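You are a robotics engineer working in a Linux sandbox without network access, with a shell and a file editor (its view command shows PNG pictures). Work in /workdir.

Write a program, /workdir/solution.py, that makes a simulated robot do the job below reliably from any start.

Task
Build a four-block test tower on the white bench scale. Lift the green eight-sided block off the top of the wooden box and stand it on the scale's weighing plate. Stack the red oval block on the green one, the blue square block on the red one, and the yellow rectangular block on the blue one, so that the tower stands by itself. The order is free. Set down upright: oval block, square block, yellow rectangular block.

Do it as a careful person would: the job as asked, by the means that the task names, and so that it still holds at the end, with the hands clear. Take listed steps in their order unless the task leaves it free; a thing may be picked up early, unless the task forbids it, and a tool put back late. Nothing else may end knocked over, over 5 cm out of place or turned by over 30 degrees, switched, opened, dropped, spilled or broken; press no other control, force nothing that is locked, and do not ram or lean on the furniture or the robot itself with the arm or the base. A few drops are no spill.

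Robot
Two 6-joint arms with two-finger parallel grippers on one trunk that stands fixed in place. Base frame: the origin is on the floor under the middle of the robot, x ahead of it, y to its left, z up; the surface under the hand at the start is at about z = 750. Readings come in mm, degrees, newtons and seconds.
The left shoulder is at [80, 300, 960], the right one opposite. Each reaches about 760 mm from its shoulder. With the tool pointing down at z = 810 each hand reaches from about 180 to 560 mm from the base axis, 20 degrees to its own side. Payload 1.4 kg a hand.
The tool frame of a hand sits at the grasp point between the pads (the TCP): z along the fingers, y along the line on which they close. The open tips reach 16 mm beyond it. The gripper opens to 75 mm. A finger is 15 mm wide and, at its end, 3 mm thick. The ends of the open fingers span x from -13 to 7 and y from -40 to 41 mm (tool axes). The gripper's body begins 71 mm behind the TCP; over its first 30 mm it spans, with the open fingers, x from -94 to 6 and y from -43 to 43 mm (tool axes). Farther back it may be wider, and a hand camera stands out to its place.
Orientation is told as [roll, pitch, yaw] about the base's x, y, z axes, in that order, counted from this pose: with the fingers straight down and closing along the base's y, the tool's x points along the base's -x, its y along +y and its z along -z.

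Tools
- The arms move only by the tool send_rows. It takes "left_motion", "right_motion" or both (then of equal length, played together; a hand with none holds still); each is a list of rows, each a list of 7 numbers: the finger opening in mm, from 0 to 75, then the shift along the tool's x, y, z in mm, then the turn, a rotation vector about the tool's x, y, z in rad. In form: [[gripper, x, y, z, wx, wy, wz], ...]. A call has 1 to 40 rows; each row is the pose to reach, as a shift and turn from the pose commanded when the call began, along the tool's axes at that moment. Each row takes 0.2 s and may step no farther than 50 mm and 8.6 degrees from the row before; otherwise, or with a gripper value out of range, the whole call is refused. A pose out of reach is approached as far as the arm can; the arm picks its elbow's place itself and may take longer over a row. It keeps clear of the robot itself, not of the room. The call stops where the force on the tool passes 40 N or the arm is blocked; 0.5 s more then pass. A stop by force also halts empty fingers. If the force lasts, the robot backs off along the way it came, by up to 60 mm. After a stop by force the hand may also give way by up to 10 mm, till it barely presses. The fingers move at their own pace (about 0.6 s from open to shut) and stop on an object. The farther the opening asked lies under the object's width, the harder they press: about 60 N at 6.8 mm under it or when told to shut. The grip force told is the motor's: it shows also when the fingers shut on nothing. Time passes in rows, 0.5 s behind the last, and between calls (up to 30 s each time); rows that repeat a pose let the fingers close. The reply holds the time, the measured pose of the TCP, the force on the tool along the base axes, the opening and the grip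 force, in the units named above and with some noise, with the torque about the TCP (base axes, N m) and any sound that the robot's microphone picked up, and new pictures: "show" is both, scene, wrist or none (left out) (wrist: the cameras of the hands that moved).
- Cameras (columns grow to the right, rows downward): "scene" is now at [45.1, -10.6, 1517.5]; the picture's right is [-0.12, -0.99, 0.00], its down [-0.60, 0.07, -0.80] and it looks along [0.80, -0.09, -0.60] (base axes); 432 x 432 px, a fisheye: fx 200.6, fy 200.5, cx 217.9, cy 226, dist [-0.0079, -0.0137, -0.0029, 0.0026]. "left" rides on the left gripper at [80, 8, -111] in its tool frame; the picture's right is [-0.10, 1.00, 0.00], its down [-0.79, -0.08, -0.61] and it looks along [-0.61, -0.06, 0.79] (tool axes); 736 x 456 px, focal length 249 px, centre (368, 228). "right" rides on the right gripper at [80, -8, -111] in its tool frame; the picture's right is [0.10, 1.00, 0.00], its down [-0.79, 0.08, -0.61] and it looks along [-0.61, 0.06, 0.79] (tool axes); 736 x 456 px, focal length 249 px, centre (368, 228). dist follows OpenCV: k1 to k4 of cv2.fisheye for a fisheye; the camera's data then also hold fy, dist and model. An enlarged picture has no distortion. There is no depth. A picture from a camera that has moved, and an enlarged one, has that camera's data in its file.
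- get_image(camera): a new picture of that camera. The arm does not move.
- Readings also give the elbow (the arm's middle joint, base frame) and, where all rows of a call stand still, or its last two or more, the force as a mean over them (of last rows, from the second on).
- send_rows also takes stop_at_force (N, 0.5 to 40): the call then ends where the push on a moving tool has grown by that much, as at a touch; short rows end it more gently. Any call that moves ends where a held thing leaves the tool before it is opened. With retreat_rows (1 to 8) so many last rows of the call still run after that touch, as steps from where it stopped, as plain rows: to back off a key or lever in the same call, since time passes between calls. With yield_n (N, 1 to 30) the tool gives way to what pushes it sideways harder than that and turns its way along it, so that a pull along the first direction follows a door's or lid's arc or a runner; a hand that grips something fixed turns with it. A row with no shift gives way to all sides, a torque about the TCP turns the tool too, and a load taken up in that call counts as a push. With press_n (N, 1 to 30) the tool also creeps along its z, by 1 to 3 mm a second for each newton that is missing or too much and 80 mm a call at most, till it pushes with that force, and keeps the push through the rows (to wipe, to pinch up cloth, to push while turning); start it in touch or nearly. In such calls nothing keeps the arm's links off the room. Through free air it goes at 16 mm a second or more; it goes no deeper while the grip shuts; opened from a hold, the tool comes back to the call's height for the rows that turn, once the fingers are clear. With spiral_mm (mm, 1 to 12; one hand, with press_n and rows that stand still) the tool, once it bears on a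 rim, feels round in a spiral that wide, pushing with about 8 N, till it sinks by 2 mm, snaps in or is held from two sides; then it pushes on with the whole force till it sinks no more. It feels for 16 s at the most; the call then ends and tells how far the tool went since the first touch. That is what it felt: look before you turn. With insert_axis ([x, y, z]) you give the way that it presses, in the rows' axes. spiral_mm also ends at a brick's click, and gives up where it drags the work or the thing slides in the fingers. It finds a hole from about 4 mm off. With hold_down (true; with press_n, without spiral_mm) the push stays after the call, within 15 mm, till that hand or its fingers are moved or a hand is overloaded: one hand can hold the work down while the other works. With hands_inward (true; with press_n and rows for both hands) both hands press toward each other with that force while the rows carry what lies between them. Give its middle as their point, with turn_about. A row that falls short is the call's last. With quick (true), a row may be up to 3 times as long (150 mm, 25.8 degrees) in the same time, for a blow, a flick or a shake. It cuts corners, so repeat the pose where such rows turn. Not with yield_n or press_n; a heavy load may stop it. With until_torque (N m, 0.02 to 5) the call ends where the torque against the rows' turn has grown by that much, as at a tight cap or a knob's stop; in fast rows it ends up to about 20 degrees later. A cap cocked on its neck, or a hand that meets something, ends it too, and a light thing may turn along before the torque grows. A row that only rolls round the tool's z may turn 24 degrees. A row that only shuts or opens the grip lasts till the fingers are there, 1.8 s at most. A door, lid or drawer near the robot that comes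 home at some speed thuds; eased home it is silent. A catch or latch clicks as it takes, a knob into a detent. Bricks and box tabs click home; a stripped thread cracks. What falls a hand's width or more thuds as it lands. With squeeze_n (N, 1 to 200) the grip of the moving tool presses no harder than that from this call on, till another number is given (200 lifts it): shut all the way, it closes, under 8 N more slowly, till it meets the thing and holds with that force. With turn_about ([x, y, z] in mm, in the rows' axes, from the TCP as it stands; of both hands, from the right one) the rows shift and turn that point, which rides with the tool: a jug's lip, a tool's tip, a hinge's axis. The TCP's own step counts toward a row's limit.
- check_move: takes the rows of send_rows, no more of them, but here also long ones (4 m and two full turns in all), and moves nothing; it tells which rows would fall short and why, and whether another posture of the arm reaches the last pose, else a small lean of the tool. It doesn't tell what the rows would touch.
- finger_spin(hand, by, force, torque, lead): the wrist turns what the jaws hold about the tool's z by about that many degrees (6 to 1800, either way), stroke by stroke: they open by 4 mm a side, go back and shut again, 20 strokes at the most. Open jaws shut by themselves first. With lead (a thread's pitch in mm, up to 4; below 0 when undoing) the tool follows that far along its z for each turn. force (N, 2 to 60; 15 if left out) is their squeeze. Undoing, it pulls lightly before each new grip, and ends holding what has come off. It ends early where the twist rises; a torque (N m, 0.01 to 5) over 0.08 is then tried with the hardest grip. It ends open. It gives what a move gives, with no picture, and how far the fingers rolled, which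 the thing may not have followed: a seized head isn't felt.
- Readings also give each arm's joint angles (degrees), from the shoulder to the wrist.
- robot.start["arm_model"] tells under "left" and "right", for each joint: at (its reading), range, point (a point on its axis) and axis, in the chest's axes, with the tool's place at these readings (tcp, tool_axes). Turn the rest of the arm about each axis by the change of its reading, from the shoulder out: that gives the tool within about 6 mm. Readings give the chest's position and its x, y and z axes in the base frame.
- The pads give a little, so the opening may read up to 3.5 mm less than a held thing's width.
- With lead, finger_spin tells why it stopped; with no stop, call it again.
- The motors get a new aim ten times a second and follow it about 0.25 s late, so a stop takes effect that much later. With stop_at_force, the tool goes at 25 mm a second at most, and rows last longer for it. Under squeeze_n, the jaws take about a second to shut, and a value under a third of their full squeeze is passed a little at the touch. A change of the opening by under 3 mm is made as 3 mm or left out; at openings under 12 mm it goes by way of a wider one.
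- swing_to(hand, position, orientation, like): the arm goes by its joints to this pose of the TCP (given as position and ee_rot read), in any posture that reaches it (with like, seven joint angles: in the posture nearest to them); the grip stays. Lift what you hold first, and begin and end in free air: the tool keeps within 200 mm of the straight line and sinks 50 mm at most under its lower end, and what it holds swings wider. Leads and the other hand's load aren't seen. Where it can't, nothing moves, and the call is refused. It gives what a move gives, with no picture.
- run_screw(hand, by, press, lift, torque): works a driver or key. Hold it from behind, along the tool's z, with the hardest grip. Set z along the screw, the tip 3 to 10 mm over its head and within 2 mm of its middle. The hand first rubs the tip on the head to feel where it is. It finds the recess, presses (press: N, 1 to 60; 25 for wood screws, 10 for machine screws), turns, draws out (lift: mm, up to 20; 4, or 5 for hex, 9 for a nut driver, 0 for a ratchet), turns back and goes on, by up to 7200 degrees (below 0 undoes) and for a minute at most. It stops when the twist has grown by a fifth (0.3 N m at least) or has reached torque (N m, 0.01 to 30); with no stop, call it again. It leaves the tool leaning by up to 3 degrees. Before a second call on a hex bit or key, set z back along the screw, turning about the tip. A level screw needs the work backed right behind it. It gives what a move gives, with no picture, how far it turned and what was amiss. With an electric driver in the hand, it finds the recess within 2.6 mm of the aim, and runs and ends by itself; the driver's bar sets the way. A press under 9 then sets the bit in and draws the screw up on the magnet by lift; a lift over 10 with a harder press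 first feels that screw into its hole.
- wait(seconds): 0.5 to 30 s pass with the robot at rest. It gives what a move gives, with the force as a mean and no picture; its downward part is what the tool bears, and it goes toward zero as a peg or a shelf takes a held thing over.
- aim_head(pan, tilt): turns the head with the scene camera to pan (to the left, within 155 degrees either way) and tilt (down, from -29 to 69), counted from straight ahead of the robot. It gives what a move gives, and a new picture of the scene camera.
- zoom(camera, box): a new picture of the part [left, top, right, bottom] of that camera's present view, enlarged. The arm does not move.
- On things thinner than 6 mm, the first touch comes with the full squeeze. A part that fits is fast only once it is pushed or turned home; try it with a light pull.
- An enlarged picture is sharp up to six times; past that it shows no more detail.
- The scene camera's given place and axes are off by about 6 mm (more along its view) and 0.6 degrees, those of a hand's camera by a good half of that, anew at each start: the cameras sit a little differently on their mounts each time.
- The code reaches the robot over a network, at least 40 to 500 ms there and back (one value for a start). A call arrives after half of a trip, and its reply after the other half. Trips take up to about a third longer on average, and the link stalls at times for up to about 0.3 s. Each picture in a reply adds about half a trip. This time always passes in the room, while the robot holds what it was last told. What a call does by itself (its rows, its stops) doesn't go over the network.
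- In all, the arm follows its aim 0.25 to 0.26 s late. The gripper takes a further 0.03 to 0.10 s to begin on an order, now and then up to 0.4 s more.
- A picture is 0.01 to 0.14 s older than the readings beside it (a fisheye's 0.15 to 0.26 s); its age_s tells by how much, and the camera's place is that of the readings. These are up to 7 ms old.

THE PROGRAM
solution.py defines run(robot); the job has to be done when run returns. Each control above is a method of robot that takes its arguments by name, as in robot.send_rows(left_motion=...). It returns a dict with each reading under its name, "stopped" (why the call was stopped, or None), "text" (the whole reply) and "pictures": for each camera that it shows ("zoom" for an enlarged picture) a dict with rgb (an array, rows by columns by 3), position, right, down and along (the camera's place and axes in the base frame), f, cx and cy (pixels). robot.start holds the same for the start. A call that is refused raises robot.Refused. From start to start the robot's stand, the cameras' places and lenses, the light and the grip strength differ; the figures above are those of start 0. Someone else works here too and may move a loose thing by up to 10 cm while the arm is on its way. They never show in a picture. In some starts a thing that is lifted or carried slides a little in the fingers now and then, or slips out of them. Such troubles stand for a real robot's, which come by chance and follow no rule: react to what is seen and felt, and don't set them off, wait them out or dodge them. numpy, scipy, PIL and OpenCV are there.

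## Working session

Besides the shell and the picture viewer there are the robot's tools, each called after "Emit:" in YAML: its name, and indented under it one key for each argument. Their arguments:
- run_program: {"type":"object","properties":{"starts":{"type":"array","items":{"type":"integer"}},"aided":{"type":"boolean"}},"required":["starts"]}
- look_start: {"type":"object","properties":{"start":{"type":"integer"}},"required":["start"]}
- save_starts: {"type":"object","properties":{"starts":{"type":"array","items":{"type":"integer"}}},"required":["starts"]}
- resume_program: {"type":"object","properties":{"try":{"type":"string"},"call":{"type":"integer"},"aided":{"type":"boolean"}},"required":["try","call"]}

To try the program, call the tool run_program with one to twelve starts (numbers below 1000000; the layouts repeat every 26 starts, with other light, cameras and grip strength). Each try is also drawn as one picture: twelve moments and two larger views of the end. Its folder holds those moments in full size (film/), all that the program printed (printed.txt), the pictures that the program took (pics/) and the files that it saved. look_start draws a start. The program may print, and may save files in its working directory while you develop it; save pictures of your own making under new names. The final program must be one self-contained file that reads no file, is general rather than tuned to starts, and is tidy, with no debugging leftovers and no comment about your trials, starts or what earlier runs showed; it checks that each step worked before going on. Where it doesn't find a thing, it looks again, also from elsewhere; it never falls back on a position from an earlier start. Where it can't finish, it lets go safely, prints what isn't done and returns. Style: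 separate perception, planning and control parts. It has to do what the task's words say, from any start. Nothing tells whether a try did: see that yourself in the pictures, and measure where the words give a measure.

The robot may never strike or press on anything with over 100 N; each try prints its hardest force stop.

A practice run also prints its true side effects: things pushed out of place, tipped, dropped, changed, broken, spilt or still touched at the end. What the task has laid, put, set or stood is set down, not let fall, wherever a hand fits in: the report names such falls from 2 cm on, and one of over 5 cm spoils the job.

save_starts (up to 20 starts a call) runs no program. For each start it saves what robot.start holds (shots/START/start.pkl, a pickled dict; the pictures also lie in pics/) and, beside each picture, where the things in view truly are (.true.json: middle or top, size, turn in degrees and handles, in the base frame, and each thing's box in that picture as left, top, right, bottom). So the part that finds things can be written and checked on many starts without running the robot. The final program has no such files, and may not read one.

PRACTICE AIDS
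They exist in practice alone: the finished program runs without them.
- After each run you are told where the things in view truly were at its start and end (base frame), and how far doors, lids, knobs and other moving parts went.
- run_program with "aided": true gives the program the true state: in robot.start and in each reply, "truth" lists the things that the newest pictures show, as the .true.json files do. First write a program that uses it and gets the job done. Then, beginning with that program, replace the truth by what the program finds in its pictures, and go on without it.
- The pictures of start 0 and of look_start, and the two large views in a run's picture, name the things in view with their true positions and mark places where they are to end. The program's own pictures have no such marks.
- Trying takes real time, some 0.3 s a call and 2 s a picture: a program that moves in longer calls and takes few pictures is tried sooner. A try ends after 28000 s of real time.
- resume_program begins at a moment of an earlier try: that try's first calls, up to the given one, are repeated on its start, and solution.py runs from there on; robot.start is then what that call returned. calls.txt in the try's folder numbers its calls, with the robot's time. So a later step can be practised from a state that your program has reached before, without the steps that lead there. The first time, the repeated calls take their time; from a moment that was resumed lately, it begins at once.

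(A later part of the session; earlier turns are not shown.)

Emit:
run_program:
  starts: [211,212,214,220,221,222,223,224]
  aided: false

```text
start 211: the program ran to its end; ended at 504 s after 313 calls; force stops 0; side effects: none; picture: runs/013_start211/film.png
truly, at the start (base frame, mm): octagon block middle [544.0, -3.0, 913.0], turned -90.0 degrees; bench scale pan top [538.0, -200.0, 768.0], turned -90.0 degrees; oval block middle [500.0, 200.0, 770.0], turned -90.0 degrees; square block middle [380.0, -40.0, 764.0], turned -90.0 degrees; rectangle block middle [400.0, 150.0, 770.0], turned -90.0 degrees; bench scale tare button middle [434.0, -255.0, 769.0], slid to -0.0 (shut 0.0, open 2.0); bench scale middle [520.0, -200.0, 759.0], turned -90.0 degrees; sliding lid middle [552.0, 101.0, 829.0], slid to -0.0 (shut 0.0, open 120.0); clover block middle [530.0, 38.0, 814.0], turned -4.0 degrees; hexagon block middle [525.0, 42.0, 776.0], turned -70.0 degrees; diamond block middle [537.0, -11.0, 819.0], turned -40.0 degrees; shape sorter box middle [568.0, 42.0, 821.0], turned -74.0 degrees; mobile phone middle [677.0, -445.0, 754.0], turned -94.0 degrees; round peg middle [485.0, -640.0, 784.0], turned -90.0 degrees; sorting tray middle [450.0, -700.0, 762.0], turned -90.0 degrees; power lead middle [814.0, 263.0, 746.0]
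truly, at the end (base frame, mm): octagon block middle [541.0, -199.0, 788.0], turned -117.0 degrees; bench scale pan top [538.0, -200.0, 768.0], turned -90.0 degrees; oval block middle [538.0, -201.0, 828.0], turned -75.0 degrees; square block middle [535.0, -202.0, 868.0], turned -133.0 degrees; rectangle block middle [534.0, -200.0, 908.0], turned -73.0 degrees; bench scale tare button middle [434.0, -255.0, 769.0], slid to -0.0 (shut 0.0, open 2.0); bench scale middle [520.0, -200.0, 759.0], turned -90.0 degrees; round peg middle [485.0, -640.0, 784.0], turned -90.0 degrees; square peg middle [485.0, -690.0, 784.0], turned -90.0 degrees; sorting tray middle [450.0, -700.0, 762.0], turned -90.0 degrees; sliding lid middle [552.0, 101.0, 829.0], slid to -0.0 (shut 0.0, open 120.0); mobile phone middle [677.0, -445.0, 754.0], turned -94.0 degrees; hexagonal peg middle [485.0, -740.0, 784.0], turned -90.0 degrees
truly, parts that move: bench scale tare button slides from 0 (shut) to 2 (open) mm: -0 at the start, -0 to -0 on the way, -0 at the end; sliding lid slides from 0 (shut) to 120 (open) mm: -0 at the start, -0 to -0 on the way, -0 at the end
the blue square block has slipped from the fingers
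the blue square block has slipped from the fingers
The tower stands: green, red, blue and yellow on the scale.

start 212: the program ran to its end; ended at 481 s after 243 calls; force stops 0; side effects: none; picture: runs/013_start212/film.png
truly, at the start (base frame, mm): octagon block middle [594.0, 47.0, 913.0], turned -90.0 degrees; bench scale pan top [588.0, -150.0, 768.0], turned -90.0 degrees; oval block middle [550.0, 250.0, 770.0], turned -90.0 degrees; square block middle [430.0, 10.0, 764.0], turned -90.0 degrees; rectangle block middle [450.0, 200.0, 770.0], turned -90.0 degrees; bench scale middle [570.0, -150.0, 759.0], turned -90.0 degrees; sliding lid middle [602.0, 151.0, 829.0], slid to -0.0 (shut 0.0, open 120.0); clover block middle [580.0, 88.0, 814.0], turned -4.0 degrees; shape sorter box middle [618.0, 92.0, 821.0], turned -74.0 degrees; diamond block middle [587.0, 39.0, 819.0], turned -40.0 degrees; round peg middle [535.0, -590.0, 784.0], turned -90.0 degrees; mobile phone middle [727.0, -395.0, 754.0], turned -94.0 degrees; square peg middle [535.0, -640.0, 784.0], turned -90.0 degrees; sorting tray middle [500.0, -650.0, 762.0], turned -90.0 degrees; hexagonal peg middle [535.0, -690.0, 784.0], turned -90.0 degrees
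truly, at the end (base frame, mm): octagon block middle [590.0, -149.0, 788.0], turned -76.0 degrees; bench scale pan top [588.0, -150.0, 768.0], turned -90.0 degrees; oval block middle [593.0, -148.0, 828.0], turned -75.0 degrees; square block middle [591.0, -148.0, 868.0], turned 122.0 degrees; rectangle block middle [595.0, -149.0, 908.0], turned -46.0 degrees; bench scale tare button middle [484.0, -205.0, 769.0], slid to -0.0 (shut 0.0, open 2.0); square peg middle [535.0, -640.0, 784.0], turned -90.0 degrees; sorting tray middle [500.0, -650.0, 762.0], turned -90.0 degrees; hexagonal peg middle [535.0, -690.0, 784.0], turned -90.0 degrees; sliding lid middle [602.0, 151.0, 829.0], slid to -0.0 (shut 0.0, open 120.0); bench scale middle [570.0, -150.0, 759.0], turned -90.0 degrees; mobile phone middle [727.0, -395.0, 754.0], turned -94.0 degrees
truly, parts that move: sliding lid slides from 0 (shut) to 120 (open) mm: -0 at the start, -0 to -0 on the way, -0 at the end; bench scale tare button slides from 0 (shut) to 2 (open) mm: -0 at the start, -0 to -0 on the way, -0 at the end; controller turret turns from 0 (shut) to -50 (open) degrees: 0 at the start, 0 to 0 on the way, 0 at the end
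the blue square block has slipped from the fingers
the yellow rectangular block has slipped from the fingers
The tower stands: green, red, blue and yellow on the scale.

start 214: the program ran to its end; ended at 243 s after 162 calls; force stops 0; side effects: block oval is still touched; picture: runs/013_start214/film.png
truly, at the start (base frame, mm): octagon block middle [544.0, -53.0, 913.0], turned -90.0 degrees; bench scale pan top [538.0, -250.0, 768.0], turned -90.0 degrees; oval block middle [500.0, 150.0, 770.0], turned -90.0 degrees; square block middle [380.0, -90.0, 764.0], turned -90.0 degrees; rectangle block middle [400.0, 100.0, 770.0], turned -90.0 degrees; bench scale tare button middle [434.0, -305.0, 769.0], slid to -0.0 (shut 0.0, open 2.0); bench scale middle [520.0, -250.0, 759.0], turned -90.0 degrees; diamond block middle [537.0, -61.0, 819.0], turned -40.0 degrees; sliding lid middle [552.0, 51.0, 829.0], slid to -0.0 (shut 0.0, open 120.0); network plug middle [672.0, 347.0, 776.0], turned -100.0 degrees; parallelogram block middle [535.0, -49.0, 779.0], turned -70.0 degrees; round power plug middle [668.0, 371.0, 771.0], turned -100.0 degrees; clover block middle [530.0, -12.0, 814.0], turned -4.0 degrees; star block middle [581.0, -47.0, 779.0], turned -59.0 degrees; shape sorter box middle [568.0, -8.0, 821.0], turned -74.0 degrees; hexagon block middle [525.0, -8.0, 776.0], turned -70.0 degrees
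truly, at the end (base frame, mm): octagon block middle [541.0, -250.0, 788.0], turned -132.0 degrees; bench scale pan top [538.0, -250.0, 768.0], turned -90.0 degrees; oval block middle [417.0, -357.0, 876.0], turned -111.0 degrees; square block middle [380.0, -90.0, 764.0], turned -90.0 degrees; rectangle block middle [400.0, 100.0, 770.0], turned -90.0 degrees; bench scale tare button middle [434.0, -305.0, 769.0], slid to -0.0 (shut 0.0, open 2.0); bench scale middle [520.0, -250.0, 759.0], turned -90.0 degrees; mobile phone middle [677.0, -495.0, 754.0], turned -94.0 degrees; diamond block middle [537.0, -61.0, 819.0], turned -40.0 degrees; parallelogram block middle [535.0, -49.0, 779.0], turned -70.0 degrees; round peg middle [485.0, -690.0, 784.0], turned -90.0 degrees; star block middle [581.0, -47.0, 779.0], turned -59.0 degrees; clover block middle [530.0, -12.0, 814.0], turned -4.0 degrees; shape sorter box middle [568.0, -8.0, 821.0], turned -74.0 degrees; hexagon block middle [525.0, -8.0, 776.0], turned -70.0 degrees; triangle block middle [618.0, -31.0, 779.0], turned -40.0 degrees
truly, parts that move: bench scale tare button slides from 0 (shut) to 2 (open) mm: -0 at the start, -0 to -0 on the way, -0 at the end; sliding lid slides from 0 (shut) to 120 (open) mm: -0 at the start, -0 to -0 on the way, -0 at the end
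the red oval block has slipped from the fingers
the red oval block has slipped from the fingers
the right hand has no room at the red oval block
there is no free way to move the red oval block
there is no free way to move the red oval block
there is no free way to move the red oval block
there is no free way to move the red oval block
there is no free way to move the red oval block
there is no free way to move the red oval block
Not done: red oval block, blue square block, yellow rectangular block not stacked.

start 220: the program ran to its end; ended at 396 s after 248 calls; force stops 0; side effects: block square on the floor; block square was dropped, not set down; picture: runs/013_start220/film.png
truly, at the start (base frame, mm): octagon block middle [594.0, 47.0, 913.0], turned -90.0 degrees; bench scale pan top [588.0, -150.0, 768.0], turned -90.0 degrees; oval block middle [550.0, 250.0, 770.0], turned -90.0 degrees; square block middle [430.0, 10.0, 764.0], turned -90.0 degrees; rectangle block middle [450.0, 200.0, 770.0], turned -90.0 degrees; sliding lid middle [602.0, 151.0, 829.0], slid to -0.0 (shut 0.0, open 120.0); bench scale middle [570.0, -150.0, 759.0], turned -90.0 degrees; clover block middle [580.0, 88.0, 814.0], turned -4.0 degrees; shape sorter box middle [618.0, 92.0, 821.0], turned -74.0 degrees; diamond block middle [587.0, 39.0, 819.0], turned -40.0 degrees; round peg middle [535.0, -590.0, 784.0], turned -90.0 degrees; mobile phone middle [727.0, -395.0, 754.0], turned -94.0 degrees; square peg middle [535.0, -640.0, 784.0], turned -90.0 degrees; sorting tray middle [500.0, -650.0, 762.0], turned -90.0 degrees; hexagonal peg middle [535.0, -690.0, 784.0], turned -90.0 degrees
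truly, at the end (base frame, mm): octagon block middle [589.0, -150.0, 788.0], turned -75.0 degrees; bench scale pan top [588.0, -150.0, 768.0], turned -90.0 degrees; oval block middle [592.0, -148.0, 828.0], turned -76.0 degrees; rectangle block middle [450.0, 200.0, 770.0], turned -90.0 degrees; round peg middle [535.0, -590.0, 784.0], turned -90.0 degrees; bench scale tare button middle [484.0, -205.0, 769.0], slid to -0.0 (shut 0.0, open 2.0); sorting tray middle [500.0, -650.0, 762.0], turned -90.0 degrees; square peg middle [535.0, -640.0, 784.0], turned -90.0 degrees; hexagonal peg middle [535.0, -690.0, 784.0], turned -90.0 degrees; sliding lid middle [602.0, 151.0, 829.0], slid to -0.0 (shut 0.0, open 120.0); bench scale middle [570.0, -150.0, 759.0], turned -90.0 degrees; network plug middle [722.0, 447.0, 776.0], turned -100.0 degrees; round power plug middle [718.0, 471.0, 771.0], turned -100.0 degrees; clover block middle [580.0, 88.0, 814.0], turned -4.0 degrees; hexagon block middle [575.0, 92.0, 776.0], turned -70.0 degrees; mobile phone middle [727.0, -395.0, 754.0], turned -94.0 degrees
truly, parts that move: sliding lid slides from 0 (shut) to 120 (open) mm: -0 at the start, -0 to -0 on the way, -0 at the end; bench scale tare button slides from 0 (shut) to 2 (open) mm: -0 at the start, -0 to -0 on the way, -0 at the end; controller turret turns from 0 (shut) to -50 (open) degrees: 0 at the start, 0 to 0 on the way, 0 at the end
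the blue square block has slipped from the fingers
there is no free way to move the blue square block
there is no free way to move the blue square block
there is no free way to move the blue square block
there is no free way to move the blue square block
there is no free way to move the blue square block
Not done: blue square block, yellow rectangular block not stacked.

start 221: the program ran to its end; ended at 333 s after 184 calls; force stops 0; side effects: block oval was dropped, not set down; picture: runs/013_start221/film.png
truly, at the start (base frame, mm): octagon block middle [544.0, 47.0, 913.0], turned -90.0 degrees; bench scale pan top [538.0, -150.0, 768.0], turned -90.0 degrees; oval block middle [500.0, 250.0, 770.0], turned -90.0 degrees; square block middle [380.0, 10.0, 764.0], turned -90.0 degrees; rectangle block middle [400.0, 200.0, 770.0], turned -90.0 degrees; bench scale tare button middle [434.0, -205.0, 769.0], slid to -0.0 (shut 0.0, open 2.0); sliding lid middle [552.0, 151.0, 829.0], slid to -0.0 (shut 0.0, open 120.0); bench scale middle [520.0, -150.0, 759.0], turned -90.0 degrees; clover block middle [530.0, 88.0, 814.0], turned -4.0 degrees; hexagon block middle [525.0, 92.0, 776.0], turned -70.0 degrees; shape sorter box middle [568.0, 92.0, 821.0], turned -74.0 degrees; diamond block middle [537.0, 39.0, 819.0], turned -40.0 degrees; round peg middle [485.0, -590.0, 784.0], turned -90.0 degrees; mobile phone middle [677.0, -395.0, 754.0], turned -94.0 degrees; square peg middle [485.0, -640.0, 784.0], turned -90.0 degrees; sorting tray middle [450.0, -650.0, 762.0], turned -90.0 degrees
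truly, at the end (base frame, mm): octagon block middle [546.0, -152.0, 788.0], turned -131.0 degrees; bench scale pan top [538.0, -150.0, 768.0], turned -90.0 degrees; oval block middle [546.0, -90.0, 783.0], turned -176.0 degrees; square block middle [380.0, 10.0, 764.0], turned -90.0 degrees; rectangle block middle [400.0, 200.0, 770.0], turned -90.0 degrees; round peg middle [485.0, -590.0, 784.0], turned -90.0 degrees; bench scale tare button middle [434.0, -205.0, 769.0], slid to -0.0 (shut 0.0, open 2.0); sorting tray middle [450.0, -650.0, 762.0], turned -90.0 degrees; hexagonal peg middle [485.0, -690.0, 784.0], turned -90.0 degrees; sliding lid middle [552.0, 151.0, 829.0], slid to -0.0 (shut 0.0, open 120.0); bench scale middle [520.0, -150.0, 759.0], turned -90.0 degrees; clover block middle [530.0, 88.0, 814.0], turned -4.0 degrees; hexagon block middle [525.0, 92.0, 776.0], turned -70.0 degrees; mobile phone middle [677.0, -395.0, 754.0], turned -94.0 degrees; shape sorter box middle [568.0, 92.0, 821.0], turned -74.0 degrees; diamond block middle [537.0, 39.0, 819.0], turned -40.0 degrees
truly, parts that move: bench scale tare button slides from 0 (shut) to 2 (open) mm: -0 at the start, -0 to -0 on the way, -0 at the end; sliding lid slides from 0 (shut) to 120 (open) mm: -0 at the start, -0 to -0 on the way, -0 at the end
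the red oval block has slipped from the fingers
the red oval block is not where it was expected
the red oval block is not where it was expected
the red oval block is not where it was expected
the red oval block is not where it was expected
the red oval block is not where it was expected
Not done: red oval block, blue square block, yellow rectangular block not stacked.

start 222: the program ran to its end; ended at 307 s after 222 calls; force stops 0; side effects: none; picture: runs/013_start222/film.png
truly, at the start (base frame, mm): octagon block middle [544.0, -53.0, 913.0], turned -90.0 degrees; bench scale pan top [538.0, -250.0, 768.0], turned -90.0 degrees; oval block middle [500.0, 150.0, 770.0], turned -90.0 degrees; square block middle [380.0, -90.0, 764.0], turned -90.0 degrees; rectangle block middle [400.0, 100.0, 770.0], turned -90.0 degrees; bench scale tare button middle [434.0, -305.0, 769.0], slid to -0.0 (shut 0.0, open 2.0); bench scale middle [520.0, -250.0, 759.0], turned -90.0 degrees; diamond block middle [537.0, -61.0, 819.0], turned -40.0 degrees; network plug middle [672.0, 347.0, 776.0], turned -100.0 degrees; sliding lid middle [552.0, 51.0, 829.0], slid to -0.0 (shut 0.0, open 120.0); round power plug middle [668.0, 371.0, 771.0], turned -100.0 degrees; clover block middle [530.0, -12.0, 814.0], turned -4.0 degrees; star block middle [581.0, -47.0, 779.0], turned -59.0 degrees; shape sorter box middle [568.0, -8.0, 821.0], turned -74.0 degrees; hexagon block middle [525.0, -8.0, 776.0], turned -70.0 degrees; trapezoid block middle [598.0, 40.0, 779.0], turned 106.0 degrees
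truly, at the end (base frame, mm): octagon block middle [539.0, -250.0, 788.0], turned -133.0 degrees; bench scale pan top [538.0, -250.0, 768.0], turned -90.0 degrees; oval block middle [541.0, -251.0, 828.0], turned -90.0 degrees; square block middle [539.0, -249.0, 868.0], turned 60.0 degrees; rectangle block middle [541.0, -250.0, 908.0], turned -75.0 degrees; bench scale tare button middle [434.0, -305.0, 769.0], slid to -0.0 (shut 0.0, open 2.0); bench scale middle [520.0, -250.0, 759.0], turned -90.0 degrees; round peg middle [485.0, -690.0, 784.0], turned -90.0 degrees; square peg middle [485.0, -740.0, 784.0], turned -90.0 degrees; round power plug middle [668.0, 371.0, 771.0], turned -100.0 degrees; network plug middle [672.0, 347.0, 776.0], turned -100.0 degrees; sorting tray middle [450.0, -750.0, 762.0], turned -90.0 degrees; mobile phone middle [677.0, -495.0, 754.0], turned -94.0 degrees; diamond block middle [537.0, -61.0, 819.0], turned -40.0 degrees; hexagonal peg middle [485.0, -790.0, 784.0], turned -90.0 degrees
truly, parts that move: bench scale tare button slides from 0 (shut) to 2 (open) mm: -0 at the start, -0 to -0 on the way, -0 at the end; sliding lid slides from 0 (shut) to 120 (open) mm: -0 at the start, -0 to -0 on the way, -0 at the end
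the right hand does not get to its place
The tower stands: green, red, blue and yellow on the scale.

start 223: the program ran to its end; ended at 403 s after 232 calls; force stops 0; side effects: block rectangle was dropped, not set down; picture: runs/013_start223/film.png
truly, at the start (base frame, mm): octagon block middle [544.0, -3.0, 913.0], turned -90.0 degrees; bench scale pan top [538.0, -200.0, 768.0], turned -90.0 degrees; oval block middle [500.0, 200.0, 770.0], turned -90.0 degrees; square block middle [380.0, -40.0, 764.0], turned -90.0 degrees; rectangle block middle [400.0, 150.0, 770.0], turned -90.0 degrees; bench scale tare button middle [434.0, -255.0, 769.0], slid to -0.0 (shut 0.0, open 2.0); bench scale middle [520.0, -200.0, 759.0], turned -90.0 degrees; sliding lid middle [552.0, 101.0, 829.0], slid to -0.0 (shut 0.0, open 120.0); clover block middle [530.0, 38.0, 814.0], turned -4.0 degrees; hexagon block middle [525.0, 42.0, 776.0], turned -70.0 degrees; diamond block middle [537.0, -11.0, 819.0], turned -40.0 degrees; shape sorter box middle [568.0, 42.0, 821.0], turned -74.0 degrees; mobile phone middle [677.0, -445.0, 754.0], turned -94.0 degrees; round peg middle [485.0, -640.0, 784.0], turned -90.0 degrees; square peg middle [485.0, -690.0, 784.0], turned -90.0 degrees; sorting tray middle [450.0, -700.0, 762.0], turned -90.0 degrees
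truly, at the end (base frame, mm): octagon block middle [544.0, -200.0, 788.0], turned -119.0 degrees; bench scale pan top [538.0, -200.0, 768.0], turned -90.0 degrees; oval block middle [544.0, -197.0, 828.0], turned -76.0 degrees; square block middle [541.0, -201.0, 868.0], turned 121.0 degrees; rectangle block middle [575.0, -138.0, 780.0], turned -45.0 degrees; bench scale tare button middle [434.0, -255.0, 769.0], slid to -0.0 (shut 0.0, open 2.0); round peg middle [485.0, -640.0, 784.0], turned -90.0 degrees; bench scale middle [520.0, -200.0, 759.0], turned -90.0 degrees; square peg middle [485.0, -690.0, 784.0], turned -90.0 degrees; sorting tray middle [450.0, -700.0, 762.0], turned -90.0 degrees; hexagonal peg middle [485.0, -740.0, 784.0], turned -90.0 degrees; mobile phone middle [677.0, -445.0, 754.0], turned -94.0 degrees; sliding lid middle [552.0, 101.0, 829.0], slid to -0.0 (shut 0.0, open 120.0); clover block middle [530.0, 38.0, 814.0], turned -4.0 degrees
truly, parts that move: bench scale tare button slides from 0 (shut) to 2 (open) mm: -0 at the start, -0 to -0 on the way, -0 at the end; sliding lid slides from 0 (shut) to 120 (open) mm: -0 at the start, -0 to -0 on the way, -0 at the end
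the blue square block has slipped from the fingers
the yellow rectangular block has slipped from the fingers
there is no free way to move the yellow rectangular block
there is no free way to move the yellow rectangular block
there is no free way to move the yellow rectangular block
there is no free way to move the yellow rectangular block
there is no free way to move the yellow rectangular block
Not done: yellow rectangular block not stacked.

start 224: the program ran to its end; ended at 392 s after 250 calls; force stops 0; side effects: none; picture: runs/013_start224/film.png
truly, at the start (base frame, mm): octagon block middle [594.0, 47.0, 913.0], turned -90.0 degrees; bench scale pan top [588.0, -150.0, 768.0], turned -90.0 degrees; oval block middle [550.0, 250.0, 770.0], turned -90.0 degrees; square block middle [430.0, 10.0, 764.0], turned -90.0 degrees; rectangle block middle [450.0, 200.0, 770.0], turned -90.0 degrees; bench scale tare button middle [484.0, -205.0, 769.0], slid to -0.0 (shut 0.0, open 2.0); sliding lid middle [602.0, 151.0, 829.0], slid to -0.0 (shut 0.0, open 120.0); bench scale middle [570.0, -150.0, 759.0], turned -90.0 degrees; clover block middle [580.0, 88.0, 814.0], turned -4.0 degrees; trapezoid block middle [648.0, 140.0, 779.0], turned 106.0 degrees; shape sorter box middle [618.0, 92.0, 821.0], turned -74.0 degrees; diamond block middle [587.0, 39.0, 819.0], turned -40.0 degrees; round peg middle [535.0, -590.0, 784.0], turned -90.0 degrees; mobile phone middle [727.0, -395.0, 754.0], turned -94.0 degrees; square peg middle [535.0, -640.0, 784.0], turned -90.0 degrees; sorting tray middle [500.0, -650.0, 762.0], turned -90.0 degrees
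truly, at the end (base frame, mm): octagon block middle [588.0, -151.0, 788.0], turned -76.0 degrees; bench scale pan top [588.0, -150.0, 768.0], turned -90.0 degrees; oval block middle [588.0, -150.0, 828.0], turned -78.0 degrees; square block middle [588.0, -150.0, 868.0], turned 104.0 degrees; rectangle block middle [590.0, -150.0, 908.0], turned -76.0 degrees; bench scale tare button middle [484.0, -205.0, 769.0], slid to -0.0 (shut 0.0, open 2.0); square peg middle [535.0, -640.0, 784.0], turned -90.0 degrees; sorting tray middle [500.0, -650.0, 762.0], turned -90.0 degrees; hexagonal peg middle [535.0, -690.0, 784.0], turned -90.0 degrees; bench scale middle [570.0, -150.0, 759.0], turned -90.0 degrees; sliding lid middle [602.0, 151.0, 829.0], slid to -0.0 (shut 0.0, open 120.0); mobile phone middle [727.0, -395.0, 754.0], turned -94.0 degrees
truly, parts that move: bench scale tare button slides from 0 (shut) to 2 (open) mm: -0 at the start, -0 to -0 on the way, -0 at the end; sliding lid slides from 0 (shut) to 120 (open) mm: -0 at the start, -0 to -0 on the way, -0 at the end
the yellow rectangular block has slipped from the fingers
The tower stands: green, red, blue and yellow on the scale.
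```

```bash
cd /workdir && f(){ grep "PRINT\|PLAN\|GRASP" runs/013_start$1/log.txt | cut -c1-190 | tail -$2 | head -$3; }; echo 214; grep -B7 -A4 "no room" runs/013_start214/log.txt | cut -c1-200; f 214 14 7; echo 220; grep -B3 -A12 "FAULT drop" runs/013_start220/log.txt | cut -c1-250; echo 221; grep -A14 "FAULT drop" runs/013_start221/log.txt | cut -c1-250; echo 222; grep -B14 "does not get" runs/013_start222/log.txt | cut -c1-160
```

```text
214
139 211.7   move r 36.0 [ 465. -205.  889.] off [-3.4 -0.9 -1.3 -0.2  0.4 -0.1] w 43.7 F [7.1, 1.1, -0.3] 
140 214.8   move r 36.0 [382.  -4. 889.] off [-0.7 -1.6 -1.8 -0.1  0.2 -0.1] w 43.7 F [-1.8, -0.8, 0.5] 
141 216.6   move r 36.0 [383.   0. 809.] off [ 0.5  2.6 -0.6  0.3 -0.3  0.1] w 43.7 F [3.3, 2.2, 0.3] 
142 216.6    sight_held red q 0.78 t 0.97 d [ 0.8 -1.4  4.3 -1.8 -1.5 -0.8]
142 216.6    sight_held red q 0.84 t 0.96 d [ 1.7 -2.   5.2 -2.3 -1.5 -1.1]
143 218.7   move r 14.0 [383.  -2. 785.] off [ 0.8 -1.1  0.5 -0.3 -0.3 -0.2] w 43.7 F [-2.2, -0.3, 1.4] 
144 218.7    sight_held red q 0.87 t 0.96 d [ 1.2 -0.7  1.2 -0.4  0.3 -0.9]
144 218.7 PRINT the right hand has no room at the red oval block
145 220.8   move r 14.0 [376.  -4. 819.] off [ 0.7  1.6 -0.5 -0.1  0.1  0. ] w 43.7 F [0.7, 0.3, -2.9] 
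146 222.8   move r 36.0 [376.  -4. 880.] off [ 0.1  0.2 -0.1 -0.   0.   0. ] w 43.7 F [-0.1, -0.3, -3.1] 
147 230.6   move r 36.0 [ 419. -360.  882.] off [-0.8 -0.2  1.8 -0.2 -0.4  0.1] w 43.7 F [4.9, -0.9, -0.5] 
152 231.7 SURVEY scene wo87/100 wh97/75 gr87/96 gr51/75 bl68/76 bl96/66 ye89/77 ye83/78 ye53/56
103 147.3 PLAN red right tower 0.5 [393.  -9. 776.] hd -2 lean 25 -> [ 545. -244.  834.] hd 15 lean 25 err [ 4.3  0.6 -2.8 -3.6  1.  -0. ]
111 163.6 GRASP red w 29.6 N 41.8 held [1.4 0.1 6.9] err [ 4.6 -0.3 -2.8 -3.7  1.  -0. ]
117 174.6 PRINT FAULT drop red [ 548. -242.  863.]
118 179.3 PRINT the red oval block has slipped from the fingers
127 185.4 PLAN red right relay 16.7 [ 530. -188.  792.] hd 109 lean 15 -> [382.  -2. 774.] hd 139 lean 15 err [ 2.8  6.2 -3.9 -3.2  2.3  0. ]
137 207.7 GRASP red w 43.7 N 41.9 held [-1.3 -1.9  9.8] err [ 7.4  3.5  0.2 -4.1  5.2  0.1]
144 218.7 PRINT the right hand has no room at the red oval block
220
 53  91.7   move l 36.0 [438.  99. 811.] off [ 0.5 -0.6 -0.9  0.1  0.2 -0. ] w 29.7 F [0.5, -0.6, 1.9] 
 54  91.7    sight_held red q 0.87 t 0.71 d [-1.5 -0.3 -0.5 -0.  -0.2 -0.5]
 55  94.0   move l 14.0 [438. 101. 791.] off [-1.2  1.1 -0.4 -0.   0.1 -0.1] w 29.7 F [0.1, -1.2, 2.1] 
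 55  94.0 PRINT FAULT drop red [439. 101. 784.]
 58 100.9   move l 14.0 [439.  98. 792.] off [ 0.4 -1.   1.2 -0.1  0.   0.2] w 29.7 F [2.2, -1.2, -2.1] 
 59 100.9    sight_held red q 0.83 t 0.81 d [-0.3 -0.3 -9.9 -0.2 -0.2 -0.1]
 60 102.9   move l 14.0 [439. 100. 802.] off [-0.1  0.6  0.8  0.1  0.3 -0.2] w 29.7 F [-0.9, 0.4, -3.3] 
 61 102.9    sight_held red q 0.84 t 0.82 d [ 1.   0.3 -0.6 -0.3 -0.1 -0.1]
 62 105.9   move l 4.0 [438.  98. 789.] off [-0.5 -1.2  0.9 -0.1  0.3 -0.2] w 29.7 F [-1.3, 0.1, 2.8] 
 63 107.7   move l 4.0 [438.  99. 788.] off [ 0.3 -0.   5.5 -0.1  0.3 -0. ] w 29.7 F [0.2, -0.5, 5.2] 
 64 108.7 RELEASE red [440.6 100.  771.4] tilt 0.3  play [0.2 0.6 0.3 0.2 0.3 0.3 0.1 0.8 0.3 0.3 0.2 0.2]
 65 110.0    after [438.6  99.3 789.1]
 66 112.6   move l 14.0 [411.  92. 846.] off [-1.3  0.9 -1.6  0.2  0.6 -0. ] w 60.7 F [1.7, 0.2, -3.4] 
 67 117.7   move l 36.0 [321. 421. 932.] off [ 1.2  0.9  2.5  0.6 -0.5 -0.1] w 60.7 F [3.0, 0.8, 0.1] 
 73 119.0 SURVEY scene wo97/100 wh97/100 gr89/79 gr54/82 re86/94 re33/48 bl70/76 bl98/71 ye83/75 ye83/76 ye55/61
 73 119.0    seen white [ 573.2 -149.   765.5]; wood [621.   93.8 821.5]; green [ 593.  -149.5  788. ]; red [441.8 102.4 770. ]; blue [431.7  10.  764. ] lying; yellow [450.2 200.  770. ] tower 1
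--
143 249.2 GRASP blue w 27.5 N 41.0 held [-0.3  1.1 13.2] err [ 3.6 -1.9 -4.6  0.5 -1.5 -0. ]
144 251.2   move r 14.0 [ 461. -330.  807.] off [-1.  -0.3 -3.2  0.  -0.  -0. ] w 27.5 F [-0.4, -0.6, -2.0] 
145 259.4   move r 36.0 [ 498. -176.  977.] off [-1.2 -0.4 -1.8 -0.1  0.3  0. ] w 27.5 F [2.6, 0.0, -1.1] 
145 259.4 PRINT FAULT drop blue [ 510. -172.  971.]
146 264.6 SOUND ['heard: thud, thud']
146 264.6 PRINT the blue square block has slipped from the fingers
148 269.9   move r 36.0 [ 320. -420.  932.] off [ 0.1 -0.1  2.4  0.  -0.3  0.2] w 0.0 F [0.4, 0.9, -2.1] 
154 271.1 SURVEY scene wo98/100 wh97/99 re^87/82 gr^89/40 ye82/75 ye80/77 ye53/62
154 271.1    seen white [ 573.2 -148.9  765.5]; wood [621.   93.8 821.5]; red [ 596.3 -147.5  828. ]; green [ 593.  -149.5  788. ]; yellow [450.2 200.  770. ] tower 2
158 276.1 SURVEY scene 
158 276.1    seen white [ 573.2 -148.9  765.5]; wood [621.   93.8 821.5]; red [ 596.3 -147.5  828. ]; green [ 593.  -149.5  788. ]; yellow [450.2 200.  770. ] tower 2
162 279.9 SURVEY scene bl54/12 bl60/13
162 279.9    seen white [ 573.2 -148.9  765.5]; wood [621.   93.8 821.5]; red [ 596.3 -147.5  828. ]; green [ 593.  -149.5  788. ]; yellow [450.2 200.  770. ] tower 2
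163 285.3   move l 36.0 [ 471.  229. 1028.] off [ 1.1 -0.7 -1.6 -0.3  0.2 -0.1] w 60.7 F [-5.9, 2.4, -3.9] 
165 285.3 SURVEY left bl61/100 bl46/98
165 285.3    seen white [ 573.2 -148.9  765.5]; wood [621.   93.8 821.5]; red [ 596.3 -147.5  828. ]; green [ 593.  -149.5  788. ]; yellow [450.2 200.  770. ]; blue [  977.6 -1260.6   770. ] tower 2
221
 88 146.0 PRINT FAULT drop red [ 549. -145.  860.]
 89 151.0 PRINT the red oval block has slipped from the fingers
 91 157.0   move r 36.0 [ 321. -420.  932.] off [ 1.1 -0.4  1.9 -0.4 -0.6  0.1] w 0.0 F [2.5, -1.1, 0.1] 
 98 158.3 SURVEY scene wo95/100 wh97/91 re^53/72 gr86/66 gr55/71 re64/78 re78/95 bl68/82 bl98/71 ye78/74 ye75/75 ye49/58
 98 158.3    seen white [ 527.5 -141.1  765.5]; wood [575.3 102.6 821.5]; green [ 554.5 -143.   788. ]; red [553.7 -80.7 783.5] lying; blue [385.1  17.5 764. ] lying; yellow [403.2 208.6 770. ] tower 1
 98 158.3 PLAN red right relay 13.4 [554. -88. 792.] hd 94 lean 40 -> [ 398. -293.  774.] hd -71 lean 40 err [10.  10.7 -1.1 -3.5 -1.4 -0. ]
100 173.4   move r 36.0 [ 557. -130.  859.] off [ 0.3 -0.4  2.6 -0.2  0.  -0.3] w 74.9 F [-0.8, 0.0, 1.5] 
101 173.4    sight_resting red q 0.82 t 0.67 d [ 0.5  0.8  0.3 -0.1  0.7 -1.5]
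102 176.4   move r 14.0 [ 556. -108.  817.] off [ 1.2  0.2  0.3  0.  -0.2 -0.2] w 74.9 F [-9.0, -0.9, 1.9] 
103 176.4    sight_resting red q 0.56 t 0.26 d [-0.7 -0.8  2.  -0.5  0.1  0.1]
104 178.9   move r 14.0 [554. -87. 794.] off [-0.3  0.3  1.8  0.2 -0.1 -0. ] w 74.9 F [1.3, -0.1, 2.3] 
105 178.9    sight_resting red q 0.34 t 0.21 d [ 1.  -1.3 -5.5  0.2 -0.1 -1.8]
105 178.9 PRINT the red oval block is not where it was expected
106 182.1   move r 14.0 [ 554. -130.  843.] off [-1.1 -0.7 -0.6 -0.3  0.2 -0.2] w 74.9 F [1.2, 0.4, -2.0] 
107 184.4   move r 36.0 [ 498. -148.  931.] off [ 0.3  1.4  0.9  0.  -0.2 -0. ] w 74.9 F [7.0, 1.3, 1.7] 
222
185 264.7    sight_resting blue q 0.91 t 0.84 d [ 1.  -2.   0.1 -0.  -0.1  0.2]
186 266.3   move r 14.0 [ 536. -258.  914.] off [-1.4 -0.5 -2.2 -0.2 -0.  -0.2] w 23.2 F [-6.1, -0.1, -1.0] 
187 267.5   move r 14.0 [ 537. -257.  915.] off [-0.7  0.6 -1.7  0.1  0.2  0. ] w 23.2 F [-4.4, 0.1, -2.5] 
188 267.5    sight_held yellow q 0.93 t 0.80 d [-0.7  0.1  0.7 -0.   2.   0.1]
188 267.5    sight_resting blue q 0.91 t 0.88 d [-0.3  0.1  0.1 -0.  -0.  -0. ]
189 269.2   move r 14.0 [ 536. -257.  915.] off [-2.1  0.9 -0.9  0.2  0.2  0.2] w 23.2 F [5.4, 0.5, -0.4] 
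190 270.3   move r 14.0 [ 540. -257.  916.] off [ 1.4  0.3  0.3  0.  -0.2  0.1] w 23.2 F [-5.5, 0.2, -0.1] 
191 270.3    sight_held yellow q 0.90 t 0.67 d [-0.1 -0.   0.   0.1 -2.7 -0. ]
191 270.3    sight_resting blue q 0.94 t 0.83 d [ 0.1  0.1 -0.3 -0.  -0.1  0.1]
192 272.0   move r 14.0 [ 537. -258.  915.] off [-1.7 -0.2 -1.2 -0.1  0.4 -0.1] w 23.2 F [-6.2, -0.7, -1.4] 
193 273.3   move r 14.0 [ 542. -257.  919.] off [ 3.2  0.5  3.3  0.  -0.7 -0. ] w 23.2 F [3.4, -0.4, 0.7] 
194 274.5   move r 14.0 [ 536. -258.  913.] off [-2.5 -0.5 -2.5 -0.1  0.5 -0.1] w 23.2 F [4.5, 1.2, 0.7] 
195 274.5    sight_held yellow q 0.91 t 0.64 d [ 0.3  0.1 -0.2 -0.   2.8  0.1]
195 274.5    sight_resting blue q 0.91 t 0.87 d [ 0.1 -0.1  0.6  0.1  0.1 -0.1]
195 274.5 PRINT the right hand does not get to its place
```

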